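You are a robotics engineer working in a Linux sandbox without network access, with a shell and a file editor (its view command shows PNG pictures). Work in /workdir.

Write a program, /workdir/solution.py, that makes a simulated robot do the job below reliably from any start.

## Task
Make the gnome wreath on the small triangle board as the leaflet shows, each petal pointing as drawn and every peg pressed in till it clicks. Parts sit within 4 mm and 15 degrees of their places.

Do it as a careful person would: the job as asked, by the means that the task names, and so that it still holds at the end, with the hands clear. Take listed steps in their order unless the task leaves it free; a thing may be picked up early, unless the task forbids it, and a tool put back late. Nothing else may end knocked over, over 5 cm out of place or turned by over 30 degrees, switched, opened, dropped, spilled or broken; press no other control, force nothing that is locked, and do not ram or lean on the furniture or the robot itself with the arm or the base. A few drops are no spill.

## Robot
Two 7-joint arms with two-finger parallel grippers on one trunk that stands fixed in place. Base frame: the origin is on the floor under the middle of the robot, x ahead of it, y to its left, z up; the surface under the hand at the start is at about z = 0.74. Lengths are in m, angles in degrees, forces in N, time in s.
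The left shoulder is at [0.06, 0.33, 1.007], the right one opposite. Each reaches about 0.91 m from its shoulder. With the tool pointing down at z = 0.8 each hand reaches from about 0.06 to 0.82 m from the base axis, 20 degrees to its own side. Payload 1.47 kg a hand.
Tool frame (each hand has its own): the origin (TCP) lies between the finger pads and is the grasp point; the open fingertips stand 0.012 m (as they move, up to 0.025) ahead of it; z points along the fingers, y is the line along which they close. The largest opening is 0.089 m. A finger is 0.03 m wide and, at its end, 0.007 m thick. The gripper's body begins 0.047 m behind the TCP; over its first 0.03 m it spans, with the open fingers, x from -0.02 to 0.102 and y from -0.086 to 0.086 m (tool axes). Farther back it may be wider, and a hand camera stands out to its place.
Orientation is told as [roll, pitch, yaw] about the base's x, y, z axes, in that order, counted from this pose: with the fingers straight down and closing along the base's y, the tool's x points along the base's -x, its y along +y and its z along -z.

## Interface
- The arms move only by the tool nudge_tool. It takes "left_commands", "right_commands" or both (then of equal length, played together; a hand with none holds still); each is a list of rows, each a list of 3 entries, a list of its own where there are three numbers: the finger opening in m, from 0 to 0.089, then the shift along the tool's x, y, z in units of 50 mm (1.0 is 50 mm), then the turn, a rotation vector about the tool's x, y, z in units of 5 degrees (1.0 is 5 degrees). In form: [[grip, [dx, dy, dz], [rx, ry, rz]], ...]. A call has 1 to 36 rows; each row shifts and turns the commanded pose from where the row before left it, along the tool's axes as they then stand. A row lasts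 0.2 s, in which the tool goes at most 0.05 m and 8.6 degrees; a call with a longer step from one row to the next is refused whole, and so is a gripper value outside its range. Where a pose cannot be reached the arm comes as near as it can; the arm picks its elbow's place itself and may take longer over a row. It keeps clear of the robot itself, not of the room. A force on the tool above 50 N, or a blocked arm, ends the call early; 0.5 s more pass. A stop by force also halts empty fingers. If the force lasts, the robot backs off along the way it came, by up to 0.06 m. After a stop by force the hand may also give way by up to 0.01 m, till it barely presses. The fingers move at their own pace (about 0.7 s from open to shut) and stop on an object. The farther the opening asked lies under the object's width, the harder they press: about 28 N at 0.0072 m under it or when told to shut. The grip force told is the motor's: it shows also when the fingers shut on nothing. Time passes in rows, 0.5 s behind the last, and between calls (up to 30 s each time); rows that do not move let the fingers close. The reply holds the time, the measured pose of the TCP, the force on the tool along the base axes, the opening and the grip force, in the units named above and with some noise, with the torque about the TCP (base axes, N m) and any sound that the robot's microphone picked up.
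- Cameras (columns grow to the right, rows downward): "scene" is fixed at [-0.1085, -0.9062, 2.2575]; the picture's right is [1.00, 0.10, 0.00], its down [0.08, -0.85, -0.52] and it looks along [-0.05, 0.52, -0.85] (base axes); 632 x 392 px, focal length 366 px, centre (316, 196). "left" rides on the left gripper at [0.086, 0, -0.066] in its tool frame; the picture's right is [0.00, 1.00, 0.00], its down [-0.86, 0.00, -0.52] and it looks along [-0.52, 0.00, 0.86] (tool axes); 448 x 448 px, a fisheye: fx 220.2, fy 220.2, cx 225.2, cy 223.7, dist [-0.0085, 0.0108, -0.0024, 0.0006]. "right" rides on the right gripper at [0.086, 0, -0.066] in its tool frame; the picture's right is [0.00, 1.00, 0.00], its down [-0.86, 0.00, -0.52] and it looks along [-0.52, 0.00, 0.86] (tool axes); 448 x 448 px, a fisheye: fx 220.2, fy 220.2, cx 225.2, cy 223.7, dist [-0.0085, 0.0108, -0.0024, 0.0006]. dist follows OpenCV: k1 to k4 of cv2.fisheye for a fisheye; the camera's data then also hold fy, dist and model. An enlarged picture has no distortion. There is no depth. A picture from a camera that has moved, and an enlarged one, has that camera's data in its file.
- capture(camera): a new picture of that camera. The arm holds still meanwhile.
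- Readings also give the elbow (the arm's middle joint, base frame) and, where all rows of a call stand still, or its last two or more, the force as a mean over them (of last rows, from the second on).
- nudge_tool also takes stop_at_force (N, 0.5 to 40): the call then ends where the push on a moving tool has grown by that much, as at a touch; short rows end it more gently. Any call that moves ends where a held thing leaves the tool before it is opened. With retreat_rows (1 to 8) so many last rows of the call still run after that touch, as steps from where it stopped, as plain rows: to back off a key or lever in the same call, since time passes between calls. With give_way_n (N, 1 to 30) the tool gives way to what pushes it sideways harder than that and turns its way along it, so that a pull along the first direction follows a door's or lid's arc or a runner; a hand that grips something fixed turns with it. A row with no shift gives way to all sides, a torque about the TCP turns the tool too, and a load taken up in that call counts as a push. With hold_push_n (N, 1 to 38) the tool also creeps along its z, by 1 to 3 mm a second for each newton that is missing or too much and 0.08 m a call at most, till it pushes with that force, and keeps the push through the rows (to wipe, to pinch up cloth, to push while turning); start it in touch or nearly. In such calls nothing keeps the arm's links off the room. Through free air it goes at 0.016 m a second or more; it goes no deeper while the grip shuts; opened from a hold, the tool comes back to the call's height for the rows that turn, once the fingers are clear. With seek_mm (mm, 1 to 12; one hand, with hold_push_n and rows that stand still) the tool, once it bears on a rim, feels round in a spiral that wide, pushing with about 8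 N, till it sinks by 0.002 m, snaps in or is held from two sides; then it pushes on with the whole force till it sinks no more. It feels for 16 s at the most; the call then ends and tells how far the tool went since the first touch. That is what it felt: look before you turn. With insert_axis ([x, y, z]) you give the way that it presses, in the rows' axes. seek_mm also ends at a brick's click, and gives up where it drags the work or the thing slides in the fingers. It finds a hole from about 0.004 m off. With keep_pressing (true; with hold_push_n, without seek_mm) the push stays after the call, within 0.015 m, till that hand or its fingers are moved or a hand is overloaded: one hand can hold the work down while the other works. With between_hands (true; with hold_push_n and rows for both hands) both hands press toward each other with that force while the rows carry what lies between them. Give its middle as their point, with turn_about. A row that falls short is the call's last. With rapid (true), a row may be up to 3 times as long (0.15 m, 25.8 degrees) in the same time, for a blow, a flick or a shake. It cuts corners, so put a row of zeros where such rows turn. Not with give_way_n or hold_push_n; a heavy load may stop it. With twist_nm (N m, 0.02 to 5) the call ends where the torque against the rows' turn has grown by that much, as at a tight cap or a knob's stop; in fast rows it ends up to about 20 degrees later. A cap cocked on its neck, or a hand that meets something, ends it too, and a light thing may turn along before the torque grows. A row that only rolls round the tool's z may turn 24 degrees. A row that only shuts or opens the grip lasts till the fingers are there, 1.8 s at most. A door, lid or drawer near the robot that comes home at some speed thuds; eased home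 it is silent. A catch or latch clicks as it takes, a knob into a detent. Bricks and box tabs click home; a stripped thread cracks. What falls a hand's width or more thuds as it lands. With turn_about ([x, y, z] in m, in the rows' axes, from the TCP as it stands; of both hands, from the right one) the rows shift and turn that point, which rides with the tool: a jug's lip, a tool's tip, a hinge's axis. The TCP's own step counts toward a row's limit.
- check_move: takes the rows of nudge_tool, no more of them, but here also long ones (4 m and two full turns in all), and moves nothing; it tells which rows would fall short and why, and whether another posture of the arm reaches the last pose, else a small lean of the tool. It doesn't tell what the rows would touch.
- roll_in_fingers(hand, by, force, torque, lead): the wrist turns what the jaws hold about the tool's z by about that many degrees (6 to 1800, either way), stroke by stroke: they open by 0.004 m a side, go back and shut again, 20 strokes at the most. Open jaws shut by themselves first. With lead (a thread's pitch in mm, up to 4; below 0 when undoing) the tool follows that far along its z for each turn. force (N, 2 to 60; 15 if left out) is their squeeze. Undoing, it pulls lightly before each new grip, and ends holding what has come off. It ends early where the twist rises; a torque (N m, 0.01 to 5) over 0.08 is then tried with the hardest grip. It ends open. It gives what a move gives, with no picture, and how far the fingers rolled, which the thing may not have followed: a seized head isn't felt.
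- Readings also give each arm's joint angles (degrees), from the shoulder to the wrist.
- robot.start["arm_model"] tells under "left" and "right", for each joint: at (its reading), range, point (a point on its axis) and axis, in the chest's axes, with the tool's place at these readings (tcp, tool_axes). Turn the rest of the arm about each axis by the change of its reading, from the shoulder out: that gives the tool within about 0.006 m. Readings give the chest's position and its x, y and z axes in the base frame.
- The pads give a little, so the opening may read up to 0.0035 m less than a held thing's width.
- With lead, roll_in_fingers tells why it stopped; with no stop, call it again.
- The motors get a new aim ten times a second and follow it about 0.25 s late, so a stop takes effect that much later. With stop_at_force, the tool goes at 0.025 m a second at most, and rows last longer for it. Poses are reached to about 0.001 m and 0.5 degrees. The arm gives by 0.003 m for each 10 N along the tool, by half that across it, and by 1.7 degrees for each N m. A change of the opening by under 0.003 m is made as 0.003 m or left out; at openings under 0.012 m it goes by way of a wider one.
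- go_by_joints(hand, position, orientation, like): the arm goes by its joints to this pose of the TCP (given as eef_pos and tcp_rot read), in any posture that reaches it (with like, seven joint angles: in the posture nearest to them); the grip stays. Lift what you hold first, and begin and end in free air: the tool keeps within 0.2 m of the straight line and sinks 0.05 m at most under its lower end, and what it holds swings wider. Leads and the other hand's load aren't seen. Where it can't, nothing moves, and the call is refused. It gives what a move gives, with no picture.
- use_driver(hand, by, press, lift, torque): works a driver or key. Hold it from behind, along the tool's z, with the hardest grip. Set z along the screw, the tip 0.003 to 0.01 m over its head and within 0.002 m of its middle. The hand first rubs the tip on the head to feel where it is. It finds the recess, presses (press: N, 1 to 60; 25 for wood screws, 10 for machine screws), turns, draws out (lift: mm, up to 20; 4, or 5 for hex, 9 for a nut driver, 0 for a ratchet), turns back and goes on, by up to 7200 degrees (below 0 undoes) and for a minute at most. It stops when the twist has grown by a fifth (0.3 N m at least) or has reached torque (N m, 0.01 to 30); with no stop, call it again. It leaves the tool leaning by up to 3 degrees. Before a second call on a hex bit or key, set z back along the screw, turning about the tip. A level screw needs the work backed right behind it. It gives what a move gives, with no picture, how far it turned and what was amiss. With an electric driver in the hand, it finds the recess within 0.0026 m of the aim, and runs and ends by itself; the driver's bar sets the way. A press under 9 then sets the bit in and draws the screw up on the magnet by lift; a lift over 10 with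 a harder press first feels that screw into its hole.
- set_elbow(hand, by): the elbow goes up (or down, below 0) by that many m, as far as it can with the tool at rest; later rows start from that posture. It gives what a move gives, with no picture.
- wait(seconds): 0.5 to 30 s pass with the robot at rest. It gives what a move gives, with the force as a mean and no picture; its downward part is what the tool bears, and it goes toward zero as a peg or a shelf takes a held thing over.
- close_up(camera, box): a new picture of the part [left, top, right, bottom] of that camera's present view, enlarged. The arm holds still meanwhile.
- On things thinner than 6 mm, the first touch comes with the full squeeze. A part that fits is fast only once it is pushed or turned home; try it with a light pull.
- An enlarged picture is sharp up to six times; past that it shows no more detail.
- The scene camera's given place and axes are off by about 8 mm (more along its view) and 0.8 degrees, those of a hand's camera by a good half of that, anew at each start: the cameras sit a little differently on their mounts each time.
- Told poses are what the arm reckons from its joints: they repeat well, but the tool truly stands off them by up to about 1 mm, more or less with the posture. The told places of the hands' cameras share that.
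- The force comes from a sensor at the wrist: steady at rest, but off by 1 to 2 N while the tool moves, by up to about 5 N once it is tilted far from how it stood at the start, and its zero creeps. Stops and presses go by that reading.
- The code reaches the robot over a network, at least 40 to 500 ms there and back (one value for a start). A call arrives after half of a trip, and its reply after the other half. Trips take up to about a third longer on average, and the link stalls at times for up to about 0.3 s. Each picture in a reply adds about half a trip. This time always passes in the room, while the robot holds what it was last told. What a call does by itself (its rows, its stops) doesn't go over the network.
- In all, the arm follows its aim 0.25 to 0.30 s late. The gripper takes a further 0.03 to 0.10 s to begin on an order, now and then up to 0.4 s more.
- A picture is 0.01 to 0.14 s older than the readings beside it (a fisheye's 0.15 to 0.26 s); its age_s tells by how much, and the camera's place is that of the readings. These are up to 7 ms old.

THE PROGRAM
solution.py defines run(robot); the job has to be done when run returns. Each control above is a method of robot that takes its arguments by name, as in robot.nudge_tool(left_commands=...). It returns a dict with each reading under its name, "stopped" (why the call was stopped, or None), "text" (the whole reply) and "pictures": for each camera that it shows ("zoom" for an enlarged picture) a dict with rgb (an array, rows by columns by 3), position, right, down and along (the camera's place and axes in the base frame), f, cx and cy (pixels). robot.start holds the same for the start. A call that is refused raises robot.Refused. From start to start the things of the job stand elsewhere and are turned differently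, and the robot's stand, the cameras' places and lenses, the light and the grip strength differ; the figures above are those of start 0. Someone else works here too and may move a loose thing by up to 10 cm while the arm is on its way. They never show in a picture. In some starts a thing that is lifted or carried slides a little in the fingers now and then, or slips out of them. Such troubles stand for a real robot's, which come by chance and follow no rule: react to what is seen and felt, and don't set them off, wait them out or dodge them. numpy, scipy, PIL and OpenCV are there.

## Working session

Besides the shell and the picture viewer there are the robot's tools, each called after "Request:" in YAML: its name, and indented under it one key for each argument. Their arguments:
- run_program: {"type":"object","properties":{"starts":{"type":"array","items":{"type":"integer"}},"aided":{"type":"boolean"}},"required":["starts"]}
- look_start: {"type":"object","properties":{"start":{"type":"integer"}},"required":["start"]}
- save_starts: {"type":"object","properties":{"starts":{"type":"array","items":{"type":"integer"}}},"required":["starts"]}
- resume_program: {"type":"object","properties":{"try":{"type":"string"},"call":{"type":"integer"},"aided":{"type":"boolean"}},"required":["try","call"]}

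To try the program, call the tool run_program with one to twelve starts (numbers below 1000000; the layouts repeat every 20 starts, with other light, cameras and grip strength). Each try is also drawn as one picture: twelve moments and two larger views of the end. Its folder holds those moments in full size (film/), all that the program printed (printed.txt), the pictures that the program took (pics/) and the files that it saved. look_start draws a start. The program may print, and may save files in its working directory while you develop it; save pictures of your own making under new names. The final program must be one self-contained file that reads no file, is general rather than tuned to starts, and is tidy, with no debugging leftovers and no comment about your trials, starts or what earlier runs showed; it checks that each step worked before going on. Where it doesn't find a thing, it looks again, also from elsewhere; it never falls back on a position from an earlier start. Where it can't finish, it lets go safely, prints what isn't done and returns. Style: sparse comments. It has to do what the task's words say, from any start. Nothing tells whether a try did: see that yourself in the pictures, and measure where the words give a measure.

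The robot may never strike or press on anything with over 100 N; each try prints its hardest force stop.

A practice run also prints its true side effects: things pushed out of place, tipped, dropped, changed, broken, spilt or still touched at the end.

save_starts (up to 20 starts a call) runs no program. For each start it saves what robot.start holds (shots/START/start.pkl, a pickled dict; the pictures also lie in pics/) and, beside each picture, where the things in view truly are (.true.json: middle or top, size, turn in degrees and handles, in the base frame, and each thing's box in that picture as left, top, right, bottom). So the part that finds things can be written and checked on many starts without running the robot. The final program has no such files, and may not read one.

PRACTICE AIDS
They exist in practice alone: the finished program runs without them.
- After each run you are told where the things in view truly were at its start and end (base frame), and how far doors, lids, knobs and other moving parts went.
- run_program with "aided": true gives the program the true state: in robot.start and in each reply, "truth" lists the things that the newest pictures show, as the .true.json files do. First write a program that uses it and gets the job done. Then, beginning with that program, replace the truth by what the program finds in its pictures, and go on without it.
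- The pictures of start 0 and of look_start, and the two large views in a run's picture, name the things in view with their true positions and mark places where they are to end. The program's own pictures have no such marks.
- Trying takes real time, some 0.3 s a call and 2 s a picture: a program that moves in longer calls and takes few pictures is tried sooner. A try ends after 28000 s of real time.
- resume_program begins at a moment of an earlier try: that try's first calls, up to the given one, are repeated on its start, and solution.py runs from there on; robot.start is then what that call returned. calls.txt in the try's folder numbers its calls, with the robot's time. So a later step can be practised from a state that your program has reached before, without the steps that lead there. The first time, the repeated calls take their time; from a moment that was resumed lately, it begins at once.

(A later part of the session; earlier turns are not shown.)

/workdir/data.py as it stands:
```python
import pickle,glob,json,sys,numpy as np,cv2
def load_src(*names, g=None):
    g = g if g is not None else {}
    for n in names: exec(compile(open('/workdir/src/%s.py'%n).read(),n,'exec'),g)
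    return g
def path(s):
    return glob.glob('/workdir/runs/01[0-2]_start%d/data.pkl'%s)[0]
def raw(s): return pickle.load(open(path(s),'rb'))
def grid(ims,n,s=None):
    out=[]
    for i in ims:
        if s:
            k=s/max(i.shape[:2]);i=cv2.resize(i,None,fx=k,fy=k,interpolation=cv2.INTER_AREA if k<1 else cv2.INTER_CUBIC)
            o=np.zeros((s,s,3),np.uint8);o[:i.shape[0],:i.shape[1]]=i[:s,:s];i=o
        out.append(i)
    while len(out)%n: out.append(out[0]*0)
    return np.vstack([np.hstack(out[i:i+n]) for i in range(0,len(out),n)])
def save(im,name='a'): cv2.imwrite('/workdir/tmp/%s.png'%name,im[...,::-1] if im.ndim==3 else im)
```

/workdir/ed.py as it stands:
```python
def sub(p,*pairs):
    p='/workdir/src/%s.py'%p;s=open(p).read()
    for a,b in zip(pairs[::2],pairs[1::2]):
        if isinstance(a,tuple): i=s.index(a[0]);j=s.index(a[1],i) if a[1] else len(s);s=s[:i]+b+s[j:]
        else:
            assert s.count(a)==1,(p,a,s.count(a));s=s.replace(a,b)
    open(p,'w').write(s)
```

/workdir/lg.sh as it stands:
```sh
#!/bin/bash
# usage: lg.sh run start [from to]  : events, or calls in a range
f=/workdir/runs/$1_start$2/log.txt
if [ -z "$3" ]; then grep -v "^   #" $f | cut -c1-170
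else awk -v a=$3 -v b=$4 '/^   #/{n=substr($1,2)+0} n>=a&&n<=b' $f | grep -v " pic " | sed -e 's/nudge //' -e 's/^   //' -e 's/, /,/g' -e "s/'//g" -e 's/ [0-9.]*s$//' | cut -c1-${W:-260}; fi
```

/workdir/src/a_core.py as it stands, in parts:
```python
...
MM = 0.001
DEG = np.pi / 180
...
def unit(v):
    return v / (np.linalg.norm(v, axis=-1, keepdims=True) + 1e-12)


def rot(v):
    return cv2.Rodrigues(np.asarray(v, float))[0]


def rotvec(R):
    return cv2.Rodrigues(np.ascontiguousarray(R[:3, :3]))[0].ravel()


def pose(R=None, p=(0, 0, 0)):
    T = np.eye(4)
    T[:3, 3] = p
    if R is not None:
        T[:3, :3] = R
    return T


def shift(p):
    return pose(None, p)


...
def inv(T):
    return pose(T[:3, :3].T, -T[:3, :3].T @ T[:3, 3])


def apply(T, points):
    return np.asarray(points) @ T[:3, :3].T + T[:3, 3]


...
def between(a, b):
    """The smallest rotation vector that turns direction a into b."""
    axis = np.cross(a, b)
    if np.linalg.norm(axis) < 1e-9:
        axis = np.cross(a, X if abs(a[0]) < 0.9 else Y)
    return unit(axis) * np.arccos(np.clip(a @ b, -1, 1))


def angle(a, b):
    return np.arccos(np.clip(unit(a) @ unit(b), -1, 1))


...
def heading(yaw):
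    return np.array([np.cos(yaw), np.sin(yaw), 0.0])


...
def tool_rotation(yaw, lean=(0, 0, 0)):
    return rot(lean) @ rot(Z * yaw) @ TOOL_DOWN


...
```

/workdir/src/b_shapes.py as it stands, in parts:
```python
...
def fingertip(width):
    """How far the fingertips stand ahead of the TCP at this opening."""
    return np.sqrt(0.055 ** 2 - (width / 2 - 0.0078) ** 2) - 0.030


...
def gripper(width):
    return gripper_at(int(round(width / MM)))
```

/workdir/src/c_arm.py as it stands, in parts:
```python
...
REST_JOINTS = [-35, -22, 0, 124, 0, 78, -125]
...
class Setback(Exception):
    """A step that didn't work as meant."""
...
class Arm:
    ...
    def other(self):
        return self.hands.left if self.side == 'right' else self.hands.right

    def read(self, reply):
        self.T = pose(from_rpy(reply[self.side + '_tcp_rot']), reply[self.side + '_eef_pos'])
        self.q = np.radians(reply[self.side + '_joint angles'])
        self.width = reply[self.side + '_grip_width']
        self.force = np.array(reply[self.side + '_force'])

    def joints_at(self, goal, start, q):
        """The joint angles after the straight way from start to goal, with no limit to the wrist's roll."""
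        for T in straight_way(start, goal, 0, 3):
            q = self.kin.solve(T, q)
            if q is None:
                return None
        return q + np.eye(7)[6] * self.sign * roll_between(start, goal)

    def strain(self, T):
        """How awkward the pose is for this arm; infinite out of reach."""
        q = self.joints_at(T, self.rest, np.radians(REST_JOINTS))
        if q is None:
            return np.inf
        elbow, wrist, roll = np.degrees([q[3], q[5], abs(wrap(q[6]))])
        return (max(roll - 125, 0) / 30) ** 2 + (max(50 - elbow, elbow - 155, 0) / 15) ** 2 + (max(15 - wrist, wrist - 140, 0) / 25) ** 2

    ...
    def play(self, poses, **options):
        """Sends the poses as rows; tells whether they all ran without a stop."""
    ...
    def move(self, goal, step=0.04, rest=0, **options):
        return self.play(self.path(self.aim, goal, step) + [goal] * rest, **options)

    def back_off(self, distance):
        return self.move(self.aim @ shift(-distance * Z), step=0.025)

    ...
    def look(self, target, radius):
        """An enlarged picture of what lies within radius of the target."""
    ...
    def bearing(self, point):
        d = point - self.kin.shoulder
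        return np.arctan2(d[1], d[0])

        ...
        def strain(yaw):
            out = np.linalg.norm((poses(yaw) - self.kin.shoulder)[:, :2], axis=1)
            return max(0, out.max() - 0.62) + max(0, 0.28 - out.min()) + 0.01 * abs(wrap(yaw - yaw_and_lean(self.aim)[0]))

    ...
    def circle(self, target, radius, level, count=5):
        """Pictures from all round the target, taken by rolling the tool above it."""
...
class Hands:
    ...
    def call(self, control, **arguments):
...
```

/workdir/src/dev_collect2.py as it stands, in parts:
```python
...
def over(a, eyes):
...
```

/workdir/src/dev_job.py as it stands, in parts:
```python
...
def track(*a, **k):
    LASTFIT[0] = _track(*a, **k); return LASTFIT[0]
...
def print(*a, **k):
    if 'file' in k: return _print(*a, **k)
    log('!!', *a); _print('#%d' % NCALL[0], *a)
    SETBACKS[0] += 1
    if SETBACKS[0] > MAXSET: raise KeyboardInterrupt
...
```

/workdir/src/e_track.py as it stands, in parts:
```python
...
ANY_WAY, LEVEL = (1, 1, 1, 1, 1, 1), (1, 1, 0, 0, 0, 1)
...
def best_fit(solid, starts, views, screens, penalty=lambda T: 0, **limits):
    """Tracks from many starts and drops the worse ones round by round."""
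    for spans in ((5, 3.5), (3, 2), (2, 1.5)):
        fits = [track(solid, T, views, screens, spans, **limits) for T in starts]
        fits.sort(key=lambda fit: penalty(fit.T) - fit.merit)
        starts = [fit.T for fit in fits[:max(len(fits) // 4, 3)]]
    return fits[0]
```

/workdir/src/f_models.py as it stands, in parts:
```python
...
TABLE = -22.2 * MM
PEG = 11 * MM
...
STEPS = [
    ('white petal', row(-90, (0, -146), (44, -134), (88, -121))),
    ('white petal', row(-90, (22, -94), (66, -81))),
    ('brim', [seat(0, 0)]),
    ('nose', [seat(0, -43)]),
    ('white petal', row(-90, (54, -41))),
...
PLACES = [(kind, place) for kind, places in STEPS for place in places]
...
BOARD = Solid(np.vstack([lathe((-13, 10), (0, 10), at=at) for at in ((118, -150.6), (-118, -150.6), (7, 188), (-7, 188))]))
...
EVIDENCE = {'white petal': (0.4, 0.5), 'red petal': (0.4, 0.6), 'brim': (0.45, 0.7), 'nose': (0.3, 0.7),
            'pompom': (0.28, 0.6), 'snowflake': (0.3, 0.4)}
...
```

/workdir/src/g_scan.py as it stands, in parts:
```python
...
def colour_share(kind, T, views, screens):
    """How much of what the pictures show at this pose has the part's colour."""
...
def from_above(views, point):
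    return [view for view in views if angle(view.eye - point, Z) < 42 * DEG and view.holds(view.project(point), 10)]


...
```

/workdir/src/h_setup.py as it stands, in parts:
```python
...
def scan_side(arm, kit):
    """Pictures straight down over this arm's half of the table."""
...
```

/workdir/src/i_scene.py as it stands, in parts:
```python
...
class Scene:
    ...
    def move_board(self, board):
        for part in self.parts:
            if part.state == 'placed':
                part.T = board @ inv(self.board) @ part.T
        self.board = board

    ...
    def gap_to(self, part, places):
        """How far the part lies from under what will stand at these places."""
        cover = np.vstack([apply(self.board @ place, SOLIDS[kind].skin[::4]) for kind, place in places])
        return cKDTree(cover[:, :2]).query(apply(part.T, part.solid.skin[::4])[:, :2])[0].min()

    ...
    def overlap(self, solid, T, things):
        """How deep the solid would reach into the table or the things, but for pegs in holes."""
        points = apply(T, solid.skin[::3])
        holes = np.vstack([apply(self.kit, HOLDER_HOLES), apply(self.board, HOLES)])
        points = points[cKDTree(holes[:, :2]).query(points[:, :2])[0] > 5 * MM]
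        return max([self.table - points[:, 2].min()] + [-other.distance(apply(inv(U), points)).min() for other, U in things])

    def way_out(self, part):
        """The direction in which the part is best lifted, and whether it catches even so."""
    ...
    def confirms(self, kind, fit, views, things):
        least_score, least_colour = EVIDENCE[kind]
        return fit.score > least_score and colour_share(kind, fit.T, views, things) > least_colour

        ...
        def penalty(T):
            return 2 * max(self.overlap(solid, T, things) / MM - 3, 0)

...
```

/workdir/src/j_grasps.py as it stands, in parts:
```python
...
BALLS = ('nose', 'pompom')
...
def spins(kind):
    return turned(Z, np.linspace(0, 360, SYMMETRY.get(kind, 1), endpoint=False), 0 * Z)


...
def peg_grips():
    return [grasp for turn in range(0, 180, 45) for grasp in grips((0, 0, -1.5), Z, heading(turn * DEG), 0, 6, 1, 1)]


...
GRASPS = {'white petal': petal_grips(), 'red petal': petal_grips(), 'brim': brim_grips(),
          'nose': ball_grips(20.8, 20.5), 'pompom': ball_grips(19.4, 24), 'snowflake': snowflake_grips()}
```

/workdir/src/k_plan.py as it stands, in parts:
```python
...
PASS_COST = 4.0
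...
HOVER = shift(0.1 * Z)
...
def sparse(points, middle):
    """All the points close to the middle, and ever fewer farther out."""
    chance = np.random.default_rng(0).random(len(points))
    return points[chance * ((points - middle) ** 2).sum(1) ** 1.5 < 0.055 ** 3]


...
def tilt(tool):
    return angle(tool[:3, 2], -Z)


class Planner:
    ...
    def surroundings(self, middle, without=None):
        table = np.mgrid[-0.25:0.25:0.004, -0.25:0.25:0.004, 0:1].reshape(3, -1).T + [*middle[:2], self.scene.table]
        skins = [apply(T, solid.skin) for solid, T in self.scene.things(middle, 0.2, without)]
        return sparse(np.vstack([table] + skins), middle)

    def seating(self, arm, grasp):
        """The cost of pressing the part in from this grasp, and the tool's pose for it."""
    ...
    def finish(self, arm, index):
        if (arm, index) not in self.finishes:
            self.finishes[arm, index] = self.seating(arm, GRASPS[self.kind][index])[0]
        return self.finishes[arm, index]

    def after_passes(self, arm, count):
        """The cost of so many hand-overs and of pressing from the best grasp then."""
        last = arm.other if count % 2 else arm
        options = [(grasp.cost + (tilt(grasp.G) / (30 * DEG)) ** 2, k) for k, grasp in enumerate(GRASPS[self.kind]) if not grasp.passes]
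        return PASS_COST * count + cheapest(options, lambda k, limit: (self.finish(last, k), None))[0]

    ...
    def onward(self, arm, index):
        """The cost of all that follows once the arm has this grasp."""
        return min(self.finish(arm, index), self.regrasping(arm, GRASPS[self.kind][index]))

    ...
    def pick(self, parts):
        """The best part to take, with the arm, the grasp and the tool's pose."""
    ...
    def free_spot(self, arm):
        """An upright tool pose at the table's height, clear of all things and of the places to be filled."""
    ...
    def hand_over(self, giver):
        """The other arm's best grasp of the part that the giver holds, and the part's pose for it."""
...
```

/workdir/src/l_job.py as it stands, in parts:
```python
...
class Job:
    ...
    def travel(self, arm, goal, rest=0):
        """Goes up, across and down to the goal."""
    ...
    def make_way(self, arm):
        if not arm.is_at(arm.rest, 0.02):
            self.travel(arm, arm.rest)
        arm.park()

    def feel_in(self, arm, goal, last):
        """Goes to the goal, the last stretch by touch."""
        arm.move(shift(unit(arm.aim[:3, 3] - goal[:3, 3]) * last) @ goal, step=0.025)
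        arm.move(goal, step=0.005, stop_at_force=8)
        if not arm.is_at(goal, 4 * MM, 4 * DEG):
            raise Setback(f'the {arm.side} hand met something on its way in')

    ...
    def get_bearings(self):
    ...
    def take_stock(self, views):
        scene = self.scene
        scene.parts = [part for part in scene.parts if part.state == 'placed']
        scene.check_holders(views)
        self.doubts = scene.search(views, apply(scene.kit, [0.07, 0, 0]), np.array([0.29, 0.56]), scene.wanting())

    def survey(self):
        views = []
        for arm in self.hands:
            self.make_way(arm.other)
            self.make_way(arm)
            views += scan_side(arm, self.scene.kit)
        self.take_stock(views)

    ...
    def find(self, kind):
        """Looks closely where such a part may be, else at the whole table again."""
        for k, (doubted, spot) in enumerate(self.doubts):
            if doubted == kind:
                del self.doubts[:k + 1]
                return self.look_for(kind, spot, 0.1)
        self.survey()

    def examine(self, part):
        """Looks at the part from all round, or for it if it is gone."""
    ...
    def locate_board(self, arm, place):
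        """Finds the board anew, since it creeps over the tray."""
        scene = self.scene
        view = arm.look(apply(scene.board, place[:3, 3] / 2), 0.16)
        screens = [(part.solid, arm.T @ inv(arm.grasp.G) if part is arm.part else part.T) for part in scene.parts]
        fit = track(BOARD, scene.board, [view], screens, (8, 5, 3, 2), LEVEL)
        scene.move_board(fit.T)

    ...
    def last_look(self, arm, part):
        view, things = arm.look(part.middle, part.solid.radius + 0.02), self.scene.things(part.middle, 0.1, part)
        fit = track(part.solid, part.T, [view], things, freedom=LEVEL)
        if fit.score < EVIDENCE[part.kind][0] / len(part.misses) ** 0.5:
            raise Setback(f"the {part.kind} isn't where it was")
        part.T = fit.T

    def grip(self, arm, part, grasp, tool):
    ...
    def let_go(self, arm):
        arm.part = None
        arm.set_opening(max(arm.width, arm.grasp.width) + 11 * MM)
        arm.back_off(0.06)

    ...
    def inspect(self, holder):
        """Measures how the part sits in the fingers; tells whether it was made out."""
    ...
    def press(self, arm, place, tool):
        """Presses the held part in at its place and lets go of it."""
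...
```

```bash
cd /workdir && cat data4.py pl1.py pl2.py; ./lg.sh 017 18 | sed -n '/FILL red/,$p' | cut -c1-130 | head -50
```

```text
from data import *
import time
exec(open('/workdir/data3.py').read().replace("'i_scene',","'i_scene','j_grasps','k_plan',"))
class FakeRobot:
    def __init__(s,start): s.start=start
def hands(s): return Hands(FakeRobot(pickle.load(open('/workdir/shots/%d/start.pkl'%s,'rb'))))
def gname(g): return 'p%d w%d/%d at%s z%s'%(g.passes,g.width*1000,g.opening*1000,np.round((g.G[:3,3]+g.G[:3,2]*fingertip(g.width))*1000).astype(int).tolist(),np.round(g.G[:3,2],1).tolist())
from data4 import *
for s in map(int,sys.argv[1:]):
    H=hands(s);d=pickle.load(open('runs/015_start%d/data.pkl'%s,'rb'));sc=Scene(d['boards'][0])
    sc.parts=[Part(*p) for p in pickle.load(open('tmp/parts%d.pkl'%s,'rb'))];sc.find_leaflet(np.load('tmp/cl%d.npy'%s))
    print('layout',s);racked=[]
    for n,(kind,place) in enumerate(PLACES):
        t=time.time();P=Planner(H,sc,kind,place);ps=[p for p in sc.parts if p.kind==kind and p.state!='placed']
        if not ps: print(n,kind,'none');continue
        c,ch=P.pick(ps)
        if ch is None: print(n,kind,'NO PICK',len(ps));ps[0].state='placed';ps[0].T=P.seat;continue
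        part,arm,g,tl=ch;st=part.state;out='%d %s %s c%.1f %s %s tilt%d'%(n,kind[:5],st,c,arm.side[0],gname(g),tilt(tl)/DEG);k=0
        for k in range(4):
            arm.part,arm.grasp=part,g;c2,tool=P.seating(arm,g)
            if c2<=P.regrasping(arm,g): break
            c3,ch=P.hand_over(arm)
            if ch is None: out+=' NO HANDOVER';break
            g0=g;g,T=ch;arm=arm.other;out+=' -> c%.1f %s (%d,%d)'%(c3,gname(g),tilt(T@g0.G)/DEG,tilt(T@g.G)/DEG)
        out+=' seat%.1f %.1fs'%(c2,time.time()-t)
        if st=='racked' and k==0: racked.append('%d%s:%.1f'%(n,arm.side[0],c))
        else: print(out)
        part.state='placed';part.T=P.seat
    print(' '.join(racked))
from data4 import *
ims=[]
for s in map(int,sys.argv[1:]):
    H=hands(s);d=d3(s);sc=Scene(d['boards'][0])
    sc.parts=[Part(*p) for p in pickle.load(open('tmp/parts%d.pkl'%s,'rb'))];sc.find_leaflet(np.load('tmp/cl%d.npy'%s))
    for n,(kind,place) in enumerate(PLACES):
        P=Planner(H,sc,kind,place);ps=[p for p in sc.parts if p.kind==kind and p.state!='placed']
        if not ps: continue
        c,ch=P.pick(ps);part=ch[0] if ch else ps[0]
        if c>18 or (c>5 and part.state=='racked'):
            pts=P.surroundings(part.middle,part);o=[]
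            for cost,i,g in P.choices(part):
                T=part.T@g.G
                if tilt(T)<62*DEG: o.append((min(gripper(w).distance(apply(inv(T),pts)).min() for w in (g.width,g.opening))/MM,g,T))
            o.sort(key=lambda e:-e[0])
            print(len(ims)//2,'L',s,n,part.state,'c%.1f'%c,part.middle.round(3),'ov%.1f'%(sc.overlap(part.solid,part.T,sc.things(part.middle,.1,part))/MM),ch and ch[1].side)
            for gap,g,T in o[:5:2]: print('     %.1f'%gap,gname(g),'tilt%d'%(tilt(T)/DEG),['%.1f'%a.strain(T) for a in H])
            vs=sorted(from_above(d['survey'],part.middle),key=lambda v:angle(v.eye-part.middle,Z))
            ims+=[draw(v,[(part.solid,part.T)],3,crop=.1) for v in (vs[0],vs[len(vs)//2])]
        part.state='placed';part.T=P.seat
save(grid(ims,6,250))
=== FILL red petal [23.0, 75.0, 0.0]
PICK red petal racked [0.45  0.272 0.782] left p0 w17/33 at[-5, 0, 6] z[0.0, 0.0, -1.0] tilt 0 skew 0
LAST 0.70 [0.6, 0.4, -0.0] mm [0, 0, 0] deg
INSPECT 0.67 w14.0 [1.3, -0.0, -0.3] mm [0, -2, 0] deg
PRESS left tilt 2 goal [ 0.4129 -0.0303  0.7928]
BOARD 0.83 [0.5, -1.1, -0.0] mm [0, 0, 0] deg
=== FILL red petal [0.0, 35.0, 0.0]
PICK red petal racked [0.39  0.272 0.782] left p0 w17/33 at[-2, 0, 6] z[0.0, 0.0, -1.0] tilt 0 skew 0
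LAST 0.70 [0.8, 0.7, -0.0] mm [0, 0, 0] deg
INSPECT 0.59 w16.4 [1.7, 0.0, -0.2] mm [0, -1, 0] deg
PRESS left tilt 1 goal [ 0.3903 -0.0683  0.7928]
BOARD 0.82 [0.2, -0.4, -0.0] mm [0, 0, 0] deg
=== FILL red petal [46.0, 35.0, 0.0]
PICK red petal racked [0.33  0.272 0.782] left p0 w17/33 at[-2, 0, 6] z[0.0, 0.0, -1.0] tilt 0 skew 0
LAST 0.69 [0.5, 0.4, -0.0] mm [0, 0, 0] deg
INSPECT 0.60 w16.8 [1.0, -0.0, 0.6] mm [0, -4, 0] deg
PRESS left tilt 3 goal [ 0.4365 -0.0675  0.7938]
BOARD 0.82 [-0.7, 0.2, -0.0] mm [0, 0, 0] deg
TAMP
!! the red petal didn't click in; trying again
EXAMINE red petal [ 0.435 -0.032  0.799] True [0.1, -4.6, 25.4] mm [2, -167, -65] deg
PICK red petal loose [ 0.435 -0.032  0.799] right p2 w17/33 at[-5, 0, 10] z[-0.7, 0.0, 0.7] tilt 2 skew 0
LAST 0.60 [-0.7, -0.2, 0.0] mm [0, 0, 0] deg
INSPECT 0.61 w17.2 [-0.6, -0.0, 1.2] mm [0, 0, 0] deg
HANDOVER from right p1 w11/27 at[48, 10, 33] z[-0.2, 1.0, -0.1] tilts 43 43
INSPECT 0.63 w5.2 [0.6, -4.3, -0.5] mm [-1, 1, 1] deg
HANDOVER from left p0 w17/33 at[-2, 0, 6] z[0.0, 0.0, -1.0] tilts 68 68
INSPECT 0.58 w18.4 [2.3, 0.0, 4.5] mm [0, 2, 0] deg
PRESS right tilt 2 goal [ 0.4356 -0.0715  0.7976]
BOARD 0.80 [-0.4, 1.0, -0.0] mm [0, 0, 0] deg
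!! the right hand met something on its way in; trying again
INSPECT 0.58 w18.0 [0.5, 0.0, -0.4] mm [0, 0, 0] deg
PRESS right tilt 2 goal [ 0.4351 -0.0709  0.7972]
BOARD 0.79 [-0.2, -0.2, 0.0] mm [0, 0, 0] deg
!! the right hand met something on its way in; trying again
INSPECT 0.58 w18.0 [0.5, -0.0, 0.2] mm [0, 0, 0] deg
PRESS right tilt 2 goal [ 0.4349 -0.0716  0.7975]
BOARD 0.77 [0.2, 0.2, -0.0] mm [0, 0, 0] deg
!! the right hand met something on its way in; trying again
INSPECT 0.58 w18.0 [0.0, 0.0, -0.1] mm [0, 0, 0] deg
PRESS right tilt 1 goal [ 0.4351 -0.0715  0.7973]
BOARD 0.77 [-0.4, -0.4, 0.0] mm [0, 0, 0] deg
!! the right hand met something on its way in; trying again
INSPECT 0.57 w17.6 [0.4, -0.0, -0.5] mm [0, 0, 0] deg
HANDOVER from right p1 w11/27 at[48, -10, 33] z[-0.2, -1.0, -0.1] tilts 42 42
INSPECT 0.65 w5.2 [-2.3, 2.2, -2.1] mm [1, -4, 0] deg
HANDOVER from left p1 w6/22 at[0, 0, -2] z[0.0, 0.0, 1.0] tilts 52 52
!! the fingers didn't close on the red petal as meant; trying again
INSPECT 0.59 w5.2 [-0.3, 0.0, 0.6] mm [0, 0, 0] deg
HANDOVER from left p1 w6/22 at[0, 0, -2] z[0.0, 0.0, 1.0] tilts 53 53
```

```bash
cd /workdir && cp -r src tmp/src_017 && cat > tmp/e1.py <<'EOF'
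from ed import sub
sub('c_arm',
"FULL_OPEN = 0.089\n", "FULL_OPEN = 0.089\nGIVE_PER_NEWTON = np.array([0.15, 0.15, 0.4]) * MM\n",
"        self.aim = self.T\n        self.part = self.grasp = None\n",
"        self.aim, self.idle_force = self.T, self.force\n        self.part = self.grasp = None\n",
"    def path(self, start, goal, step=0.04):",
'''    def over(self, T, level):
        """The pose raised to this level, and drawn in as far as the arm needs."""
        raised, inward = shift(Z * max(level - T[2, 3], 0)) @ T, -heading(self.bearing(T[:3, 3]))
        for pull in (0, 0.03, 0.06, 0.1, 0.15) if level > T[2, 3] else ():
            q = self.joints_at(shift(pull * inward) @ raised, self.rest, np.radians(REST_JOINTS))
            if q is not None and q[3] > 35 * DEG:
                return shift(pull * inward) @ raised
        return raised

    def path(self, start, goal, step=0.04):''',
"    def set_opening(self, opening):",
'''    def touch_down(self, goal):
        self.idle_force = self.force
        self.move(goal, step=2.5 * MM, stop_at_force=6)

    def bear_down(self, newtons):
        """Lets the arm's own give bring the force to so much, straight down."""
        self.move(shift((self.force - self.idle_force - newtons * Z) * GIVE_PER_NEWTON) @ self.aim, rest=1)

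    def push_home(self, lowest):
        """Pushes ever harder till it clicks, then eases off."""
        clicks = self.hands.clicks
        for newtons in (11, 18, 25, 32, 38, 42):
            if self.hands.clicks == clicks and self.T[2, 3] > lowest:
                self.bear_down(newtons)
        self.bear_down(0)
        self.aim = self.T

    def set_opening(self, opening):''',
"        self.clicks = self.pops = 0\n", "        self.clicks = self.caught = 0\n        self.last_pop = np.zeros(3)\n",
("        reply = getattr(self.robot, control)(**arguments)", None),
'''        try:
            reply = getattr(self.robot, control)(**arguments)
        except self.robot.Refused as refusal:
            raise Setback(f'{control} was refused ({refusal})') from refusal
        if 'left_eef_pos' in reply:
            for arm in self:
                arm.read(reply)
        heard = str(reply.get('heard'))
        clicks = heard.count('snap') + heard.count('click')
        self.clicks += clicks
        self.caught += clicks - heard.count('pop')
        if 'pop' in heard:
            self.last_pop = min((arm.T[:3, 3] for arm in self), key=lambda point: point[2])
        return reply
''')

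sub('f_models', "'pompom': (0.28, 0.6)", "'pompom': (0.24, 0.6)")

sub('i_scene',
"        self.examined, self.misses = state == 'racked', []\n",
"        self.examined = state == 'racked'\n        self.misses, self.empty_grips, self.tamps = [], 0, 0\n",
"        self.leaflet = []\n        self.clutter = np.zeros((0, 3))\n",
'''        self.leaflet = []
        self.clutter = np.zeros((0, 3))
        self.phantoms = []
        self.strictness = 1.0

    def having(self, *states):
        return [part for part in self.parts if part.state in states]

    def is_filled(self, place):
        return any(np.linalg.norm((part.T - self.board @ place)[:3, 3]) < MM for part in self.having('placed'))

    def vacancies(self):
        """The unfinished steps with their empty places."""
        steps = [(kind, [place for place in places if not self.is_filled(place)]) for kind, places in STEPS]
        return [(kind, places) for kind, places in steps if places]
''',
("    def move_board(self, board):", "    def gap_to"),
'''    def follow_board(self, views, reach=0.0):
        """Finds the board anew, since it lies loose on the tray; tells whether it was made out."""
        screens = [(part.solid, part.T) for part in self.parts if part.state != 'dropped']
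        fit = track(BOARD, self.board, views, screens, (8, 5, 3, 2), LEVEL)
        if fit.score < 0.5 and reach:
            offsets = np.arange(-reach, reach + MM, 0.01)
            fit = best_fit(BOARD, [shift([x, y, 0]) @ self.board for x in offsets for y in offsets], views, screens, freedom=LEVEL)
        if fit.score > 0.5:
            for part in self.having('placed'):
                part.T = fit.T @ inv(self.board) @ part.T
            self.board = fit.T
        return fit.score > 0.5

    def move_kit(self, offset):
        self.kit = shift(offset) @ self.kit
        for part in self.having('racked'):
            part.T = shift(offset) @ part.T

''',
("    def confirms(self, kind, fit, views, things):", "    def check_holders"),
'''    def confirms(self, kind, fit, views, things, strictness=1.0):
        least_score, least_colour = np.array(EVIDENCE[kind]) * self.strictness * strictness
        return fit.score > least_score and colour_share(kind, fit.T, views, things) > least_colour

''',
'''        taken = any(np.linalg.norm(apply(T, other.middle) - apply(fit.T, solid.middle)) < 6 * MM for other, T in things)
        return fit, self.confirms(kind, fit, views, things) and penalty(fit.T) < 5 and not taken
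''',
'''        spots = [apply(T, other.middle) for other, T in things] + self.phantoms
        taken = np.linalg.norm(spots - apply(fit.T, solid.middle), axis=1).min() < 6 * MM
        return fit, self.confirms(kind, fit, views, things, 0.85 if without else 1) and penalty(fit.T) < 5 and not taken
''')

sub('j_grasps',
("# G is the tool's pose", "BALLS ="),
'''# G is the tool's pose in the part's frame. Passes counts the hand-overs before it can be pressed in.
# A part pivots under a hard push unless the grasp is firm.
Grasp = namedtuple('Grasp', 'G width opening passes cost firm')

''',
"def grips(point, approach, closing, depth, width, passes, cost):", "def grips(point, approach, closing, depth, width, passes, cost, firm=True):",
"passes, cost + extra)", "passes, cost + extra, firm)",
"heading(turn * DEG), 0, 6, 1, 1)]", "heading(turn * DEG), 0, 6, 1, 7)]",
'''    found = peg_grips()
    for x, pitch, cost in ((-4.5, 0, 0), (-2, 0, 0.5), (-4.5, 20, 1), (-3, 40, 2)):
''','''    found = peg_grips() + grips((2.5, 0, 14), -Z, Y, 8, 25, 0, 3, firm=False)
    for x, pitch, cost in ((-4.5, 0, 0), (-4.5, 20, 1), (-3, 40, 2)):
''',
"int(pitch > 50), cost", "int(pitch > 60), cost",
'''    return knob + peg_grips() + grips((0, 11, 2.2), -Y, Z, 0, 4, 2, 0)
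''','''    return knob + peg_grips() + grips((0, 0, 2.2), Z, X, 1.5, 44, 1, 1) + grips((0, 11, 2.2), -Y, Z, 0, 4, 2, 0)
''')

sub('k_plan',
"def crowding(tool, widths, points):\n", "def crowding(tool, widths, points, least=-4):\n",
"    return np.inf if gap < -4 else", "    return np.inf if gap < least else",
("class Planner:", "    def surroundings"),
'''class Planner:
    """Plans for a part of this kind that is to fill the place, or with no place only to be moved."""

    def __init__(self, hands, scene, kind, place=None, failures=()):
        self.hands, self.scene, self.kind, self.failures = hands, scene, kind, failures
        self.seat = None if place is None else scene.board @ place
        self.finishes = {}

    @cached_property
    def around_seat(self):
        return self.surroundings(self.seat[:3, 3])

''',
"> 52 * DEG:", "> 62 * DEG:",
"(grasp.width, grasp.width + 9 * MM), self.around_seat)", "(grasp.width, grasp.width + 9 * MM), self.around_seat, least=-1)",
'''    def regrasping(self, arm, grasp):
''','''    def seat_is_free(self):
        return any(self.after_passes(arm, 0) < 10 for arm in self.hands)

    def regrasping(self, arm, grasp):
        """The cost of going on by another grasp. Balls are too small for two hands and go by the table."""
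        if self.kind in BALLS:
            return 12 + tilt(grasp.G) / (30 * DEG)
''',
'''        """The cost of all that follows once the arm has this grasp."""
        return min(self.finish(arm, index), self.regrasping(arm, GRASPS[self.kind][index]))
''','''        """The cost of all that follows once the arm has this grasp, beyond the least that it may take."""
        if self.seat is None:
            return 0
        grasp = GRASPS[self.kind][index]
        return min(self.finish(arm, index), self.regrasping(arm, grasp)) - PASS_COST * grasp.passes
''',
"cost += self.onward(arm, index) - PASS_COST * grasp.passes", "cost += self.onward(arm, index)",
"cost += self.onward(giver.other, index) - PASS_COST * grasp.passes", "cost += self.onward(giver.other, index)",
'''        """An upright tool pose at the table's height, clear of all things and of the places to be filled."""
''','''        """A tool pose at the table's height, clear of all things and of the places to be filled."""
''',
'''        tools = [pose(tool_rotation(arm.sign * 90 * DEG), apply(scene.kit, [x, y, TABLE]) + 0.025 * Z) for x, y in spots]
''','''        R = tool_rotation(arm.sign * 90 * DEG)
        if self.kind in BALLS:
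            lowering = between(-R @ arm.grasp.G[2, :3], -Z)
            R = rot(unit(lowering) * np.clip(np.linalg.norm(lowering) - 55 * DEG, 0, 35 * DEG)) @ R
        tools = [pose(R, apply(scene.kit, [x, y, TABLE]) + 0.025 * Z) for x, y in spots]
''',
'''        holding, opened = (sparse(apply(given.G, gripper(width).skin), middle) for width in (given.width, given.width + 10 * MM))
''','''        holding, opened = (sparse(apply(given.G, gripper(width).skin), middle) for width in (giver.width, given.width + 10 * MM))
''',
'''            cost = max(crowding(grasp.G, [grasp.opening], holding), crowding(grasp.G, [grasp.width], opened))
''','''            shut = 0.6 * grasp.width
            cost = max(crowding(grasp.G, [grasp.opening, shut], holding, least=0.5), crowding(grasp.G, [shut], opened, least=0))
''',
"if angle(grasp.G[:3, 2], given.G[:3, 2]) > 65 * DEG], rate)", "if self.kind not in BALLS and angle(grasp.G[:3, 2], given.G[:3, 2]) > 65 * DEG], rate)")

sub('l_job',
"        self.to_fill = list(PLACES)\n", "",
"[shift(Z * max(level - T[2, 3], 0)) @ T for T in (arm.aim, goal)]", "[arm.over(T, level) for T in (arm.aim, goal)]",
"        scene.parts = [part for part in scene.parts if part.state == 'placed']\n", "        scene.parts = scene.having('placed', 'held')\n",
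'''            views += scan_side(arm, self.scene.kit)
        self.take_stock(views)
''','''            views += scan_side(arm, self.scene.kit)
        self.scene.follow_board(from_above(views, self.scene.board[:3, 3]), 0.11)
        self.take_stock(views)
        self.scene.strictness = max(0.85 * self.scene.strictness, 0.6)
''',
'''        return arm.circle(spot, radius, level)
''','''        views = arm.circle(spot, radius, level)
        self.scene.follow_board(views)
        return views
''',
("    def locate_board(self, arm, place):", "    def pick(self, part"),
'''    def locate_board(self, arm, place):
        view = arm.look(apply(self.scene.board, place[:3, 3] / 2), 0.16)
        arm.part.T = arm.T @ inv(arm.grasp.G)
        if not self.scene.follow_board([view], 0.02):
            self.survey()
            raise Setback("the board isn't where it was")

    # ---- handling parts

    def fetch(self, planner, parts):
        part, arm, grasp, tool = planner.pick(parts)[1] or (parts[0], None, None, None)
        if not part.examined:
            self.examine(part)
        elif grasp is None or len(part.misses) > 5:
            self.drag(part)
        else:
            self.pick(part, arm, grasp, inv(part.T) @ tool)

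''',
'''        self.last_look(arm, part)
        way = self.scene.way_out(part)[0]
''','''        self.last_look(arm, part)
        way = self.scene.way_out(part)[0]
''',
("        if fit.score < EVIDENCE[part.kind][0] / len", "    def grip("),
'''        if fit.score < EVIDENCE[part.kind][0] / max(len(part.misses), 1.4) ** 0.5:
            raise Setback(f"the {part.kind} isn't where it was")
        if part.state == 'racked':
            self.scene.move_kit((fit.T - part.T)[:3, 3] / 2)
        part.T = fit.T

''',
'''            arm.set_opening(grasp.opening)
            raise Setback(f"the fingers didn't close''','''            part.empty_grips += arm.width < 3 * MM
            arm.set_opening(grasp.opening)
            raise Setback(f"the fingers didn't close''',
"        part.state, part.examined = 'held', False\n", "        part.state, part.examined, part.empty_grips, part.tamps = 'held', False, 0, 0\n",
"    def set_down(self, arm, planner):\n        part, tool = arm.part, planner.free_spot(arm)\n",
'''    def drag(self, part):
        """Draws a part that can't be grasped a little way along, under the shut fingers."""
        if part.state == 'racked':
            raise Setback(f'no grasp fits the {part.kind}')
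        things, chance = self.scene.things(part.middle, 0.1, part), np.random.default_rng(self.hands.calls)
        way = min((0.04 * heading(yaw) for yaw in chance.uniform(0, 2 * np.pi, 6)),
                  key=lambda way: max(self.scene.overlap(part.solid, shift(way * share) @ part.T, things) for share in (0.5, 1)))
        points = apply(part.T, part.solid.skin)
        top = points[np.argmax(points[:, 2] - 0.5 * np.linalg.norm(points - part.middle, axis=1))]
        arm, tool = self.fingertips_on(top, np.arctan2(way[1], way[0]))
        part.state, part.examined, part.misses = 'loose', False, []
        self.travel(arm, shift(0.04 * Z) @ tool)
        arm.touch_down(shift(-0.02 * Z) @ tool)
        arm.bear_down(3)
        arm.move(shift(way) @ arm.aim, step=0.005, stop_at_force=8)
        arm.back_off(0.05)

    def fingertips_on(self, point, yaw):
        """The free arm and its upright pose that best put the shut fingertips on the point."""
        options = [(arm, pose(tool_rotation(yaw + turn), point + fingertip(0) * Z)) for arm in self.hands for turn in (0, np.pi)]
        arm, tool = min(options, key=lambda option: option[0].strain(option[1]) + np.linalg.norm(option[0].T[:3, 3] - point))
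        self.make_way(arm.other)
        arm.opening = 0.0
        return arm, tool

    def set_down(self, arm):
        part = arm.part
        tool = Planner(self.hands, self.scene, part.kind).free_spot(arm)
''',
("    def press(self, arm, place, tool):", None),
'''    def press(self, arm, place, tool):
        """Presses the held part in at its place and lets go of it."""
        scene, part = self.scene, arm.part
        G, clicks = inv(scene.board) @ tool, self.hands.clicks
        part.examined = False
        self.failures.append(arm)
        self.travel(arm, HOVER @ scene.board @ G, rest=2)
        self.locate_board(arm, place)
        goal = scene.board @ G
        self.feel_in(arm, shift((PEG + 3 * MM) * Z) @ goal, 0.025)
        arm.touch_down(goal)
        if arm.T[2, 3] > goal[2, 3] + 6 * MM:
            arm.play([arm.aim] * 3, hold_push_n=10, seek_mm=5, insert_axis=(-goal[2, :3]).tolist())
        if arm.T[2, 3] > goal[2, 3] + 6 * MM and self.hands.clicks == clicks:
            raise Setback(f"the {part.kind} didn't find its hole")
        if arm.grasp.firm and self.hands.clicks == clicks:
            arm.push_home(goal[2, 3] - 5 * MM)
        part.state, part.T = 'loose', shift((arm.T - goal)[:3, 3] * [1, 1, 0]) @ scene.board @ place
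        self.let_go(arm)
        if self.hands.clicks > clicks or self.tamp(part):
            part.state, part.T = 'placed', scene.board @ place

    def tamp(self, part):
        """Pushes a part that stands in its hole down with the shut fingers; tells whether it clicked."""
        clicks, top = self.hands.clicks, TOPS[part.kind] * MM
        part.examined = False
        part.tamps += 1
        for x in (0, -0.04, 0.04) if part.kind == 'brim' else (0,):
            if self.hands.clicks == clicks:
                arm, tool = self.fingertips_on(apply(part.T, [x, 0, top]), np.arctan2(part.T[1, 1], part.T[0, 1]))
                G = inv(part.T) @ tool
                self.travel(arm, shift(0.06 * Z) @ tool, rest=2)
                self.last_look(arm, part)
                self.feel_in(arm, shift(0.012 * Z) @ part.T @ G, 0.02)
                arm.touch_down(shift(-4 * MM * Z) @ part.T @ G)
                if self.hands.clicks == clicks:
                    arm.push_home(tool[2, 3] - 7 * MM)
                arm.back_off(0.05)
        return self.hands.clicks > clicks

    # ---- the order of things

    def in_the_way(self, kind, place, gap=0.012):
        return [part for part in self.scene.having('loose') if self.scene.gap_to(part, [(kind, place)]) < gap]

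    def carry_on(self, holder, kind, place):
        """Takes the next action with a held part."""
        part = holder.part
        if part.kind == kind and not self.in_the_way(kind, place) and (part.examined or self.inspect(holder)):
            planner = Planner(self.hands, self.scene, kind, place, self.failures)
            cost, tool = planner.seating(holder, holder.grasp)
            if tool is not None and cost <= planner.regrasping(holder, holder.grasp):
                return self.press(holder, place, tool)
            choice = planner.hand_over(holder)[1]
            if choice is not None:
                return self.hand_over(holder, *choice)
        return self.set_down(holder)

    def advance(self, kind, place):
        """Takes the next action toward filling this place."""
        scene = self.scene
        for arm in self.hands:
            if arm.part:
                return self.carry_on(arm, kind, place)
        for part in scene.having('dropped'):
            return self.examine(part)
        for part in scene.having('loose'):
            if part.kind == kind and part.examined and part.tamps < 3 and sits(part, scene.board @ place):
                if self.tamp(part):
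                    part.state, part.T = 'placed', scene.board @ place
                return None
        planner = Planner(self.hands, scene, kind, place, self.failures)
        blocking = self.in_the_way(kind, place, 0.012 if planner.seat_is_free() else 0.04)
        for part in sorted(blocking, key=lambda part: part.kind == kind):
            return self.fetch(planner if part.kind == kind else Planner(self.hands, scene, part.kind), [part])
        parts = [part for part in scene.having('racked', 'loose') if part.kind == kind]
        return self.fetch(planner, parts) if parts else self.find(kind)

    def recover(self):
        """Notes what was dropped or never there, and gets the hands clear of the things."""
        scene = self.scene
        for arm in self.hands:
            if arm.part and arm.width < 0.5 * MM:
                part, arm.part = arm.part, None
                part.state, part.T = 'dropped', shift(np.r_[arm.T[:2, 3], scene.table + 0.02] - part.solid.middle)
        for part in scene.having('loose'):
            if part.empty_grips > 2:
                scene.parts.remove(part)
                scene.phantoms.append(part.middle)
        for arm in self.hands:
            if arm.T[2, 3] < scene.table + 0.11:
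                arm.move(shift(0.05 * (Z if arm.part else -arm.aim[:3, 2])) @ arm.aim, step=0.01)

    def mend(self):
        """Sees to the parts that were heard to pop out again."""
        scene, hands = self.scene, self.hands

        def missing():
            return len(scene.having('placed')) - hands.caught

        if any(arm.part for arm in hands):
            return
        if missing() > 0:
            views = self.circle(hands.last_pop, 0.13)
            near = sorted(scene.having('placed'), key=lambda part: np.linalg.norm((part.T[:3, 3] - hands.last_pop)[:2]))[:3]
            for part in near:
                things = scene.things(part.middle, 0.1, part)
                fit = track(part.solid, part.T, views, things)
                if missing() > 0 and not (sits(part, fit.T) and scene.confirms(part.kind, fit, views, things, 0.7)):
                    part.state, part.examined = 'loose', False
            for part in near:
                if missing() > 0 and part.state == 'placed':
                    T, part.state = part.T, 'loose'
                    self.tamp(part)
                    part.state, part.T = 'placed', T
        hands.caught = len(scene.having('placed'))

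    def fill(self, kind, place):
        self.failures, self.scene.strictness = [], 1.0
        for _ in range(50):
            try:
                self.recover()
                self.mend()
                if self.scene.is_filled(place):
                    return
                self.advance(kind, place)
            except Setback as setback:
                print(f'{setback}; trying again')
        raise Setback(f'too many tries at a {kind}')

    def build(self):
        self.get_bearings()
        for _ in range(2 * len(PLACES)):
            for kind, places in self.scene.vacancies()[:1]:
                self.fill(kind, min(places, key=lambda place: len(self.in_the_way(kind, place))))

    def wind_up(self):
        """Puts down what is still held and takes the hands out of the way."""
        self.recover()
        for arm in self.hands:
            if arm.part:
                self.set_down(arm)
            self.make_way(arm)


def run(robot):
    job = Job(robot)
    try:
        job.build()
    except Setback as setback:
        print(f'Giving up: {setback}.')
    if job.scene:
        try:
            job.wind_up()
        except Setback as setback:
            print(f'The hands may not be clear: {setback}.')
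    left = job.scene.vacancies() if job.scene else STEPS
    print('Not pressed in: ' + ', '.join(f'{len(places)} x {kind}' for kind, places in left) if left else 'The wreath is done.')
''')
sub('c_arm', "        self.clicks = self.caught = 0\n", "        self.calls = self.clicks = self.caught = 0\n",
 "    def call(self, control, **arguments):\n", "    def call(self, control, **arguments):\n        self.calls += 1\n")
sub('f_models', "\n\ndef seat(x, y", '''
TOPS = {'white petal': 22.6, 'red petal': 22.6, 'brim': 35, 'nose': 41.3, 'pompom': 43.4, 'snowflake': 17.8}


def seat(x, y''')
sub('i_scene', "class Scene:", '''def sits(part, seat):
    """Whether the part stands in its hole as it should at this seat, pressed home or not."""
    off = inv(seat) @ part.T
    turn = min(np.linalg.norm(rotvec(off @ spin)) for spin in spins(part.kind))
    return np.linalg.norm(off[:2, 3]) < 4 * MM and abs(off[2, 3]) < 7 * MM and turn < 13 * DEG


class Scene:''')
EOF
python tmp/e1.py 2>&1 | tail -3 || true; PYTHONPATH=. python tmp/e1.py 2>&1 | tail -3
```

```text
    assert s.count(a)==1,(p,a,s.count(a));s=s.replace(a,b)
           ^^^^^^^^^^^^^
AssertionError: ('/workdir/src/c_arm.py', '        self.aim = self.T\n        self.part = self.grasp = None\n', 0)
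```

```bash
cd /workdir && for f in c_arm f_models i_scene j_grasps k_plan l_job; do echo $f $(diff src/$f.py tmp/src_017/$f.py | grep -c '^[<>]'); done; grep -c GIVE_PER_NEWTON src/c_arm.py; grep -n "def sits" src/*.py; echo $PYTHONPATH
```

```text
c_arm 45
f_models 4
i_scene 54
j_grasps 17
k_plan 51
l_job 240
2
src/i_scene.py:38:def sits(part, seat):
```

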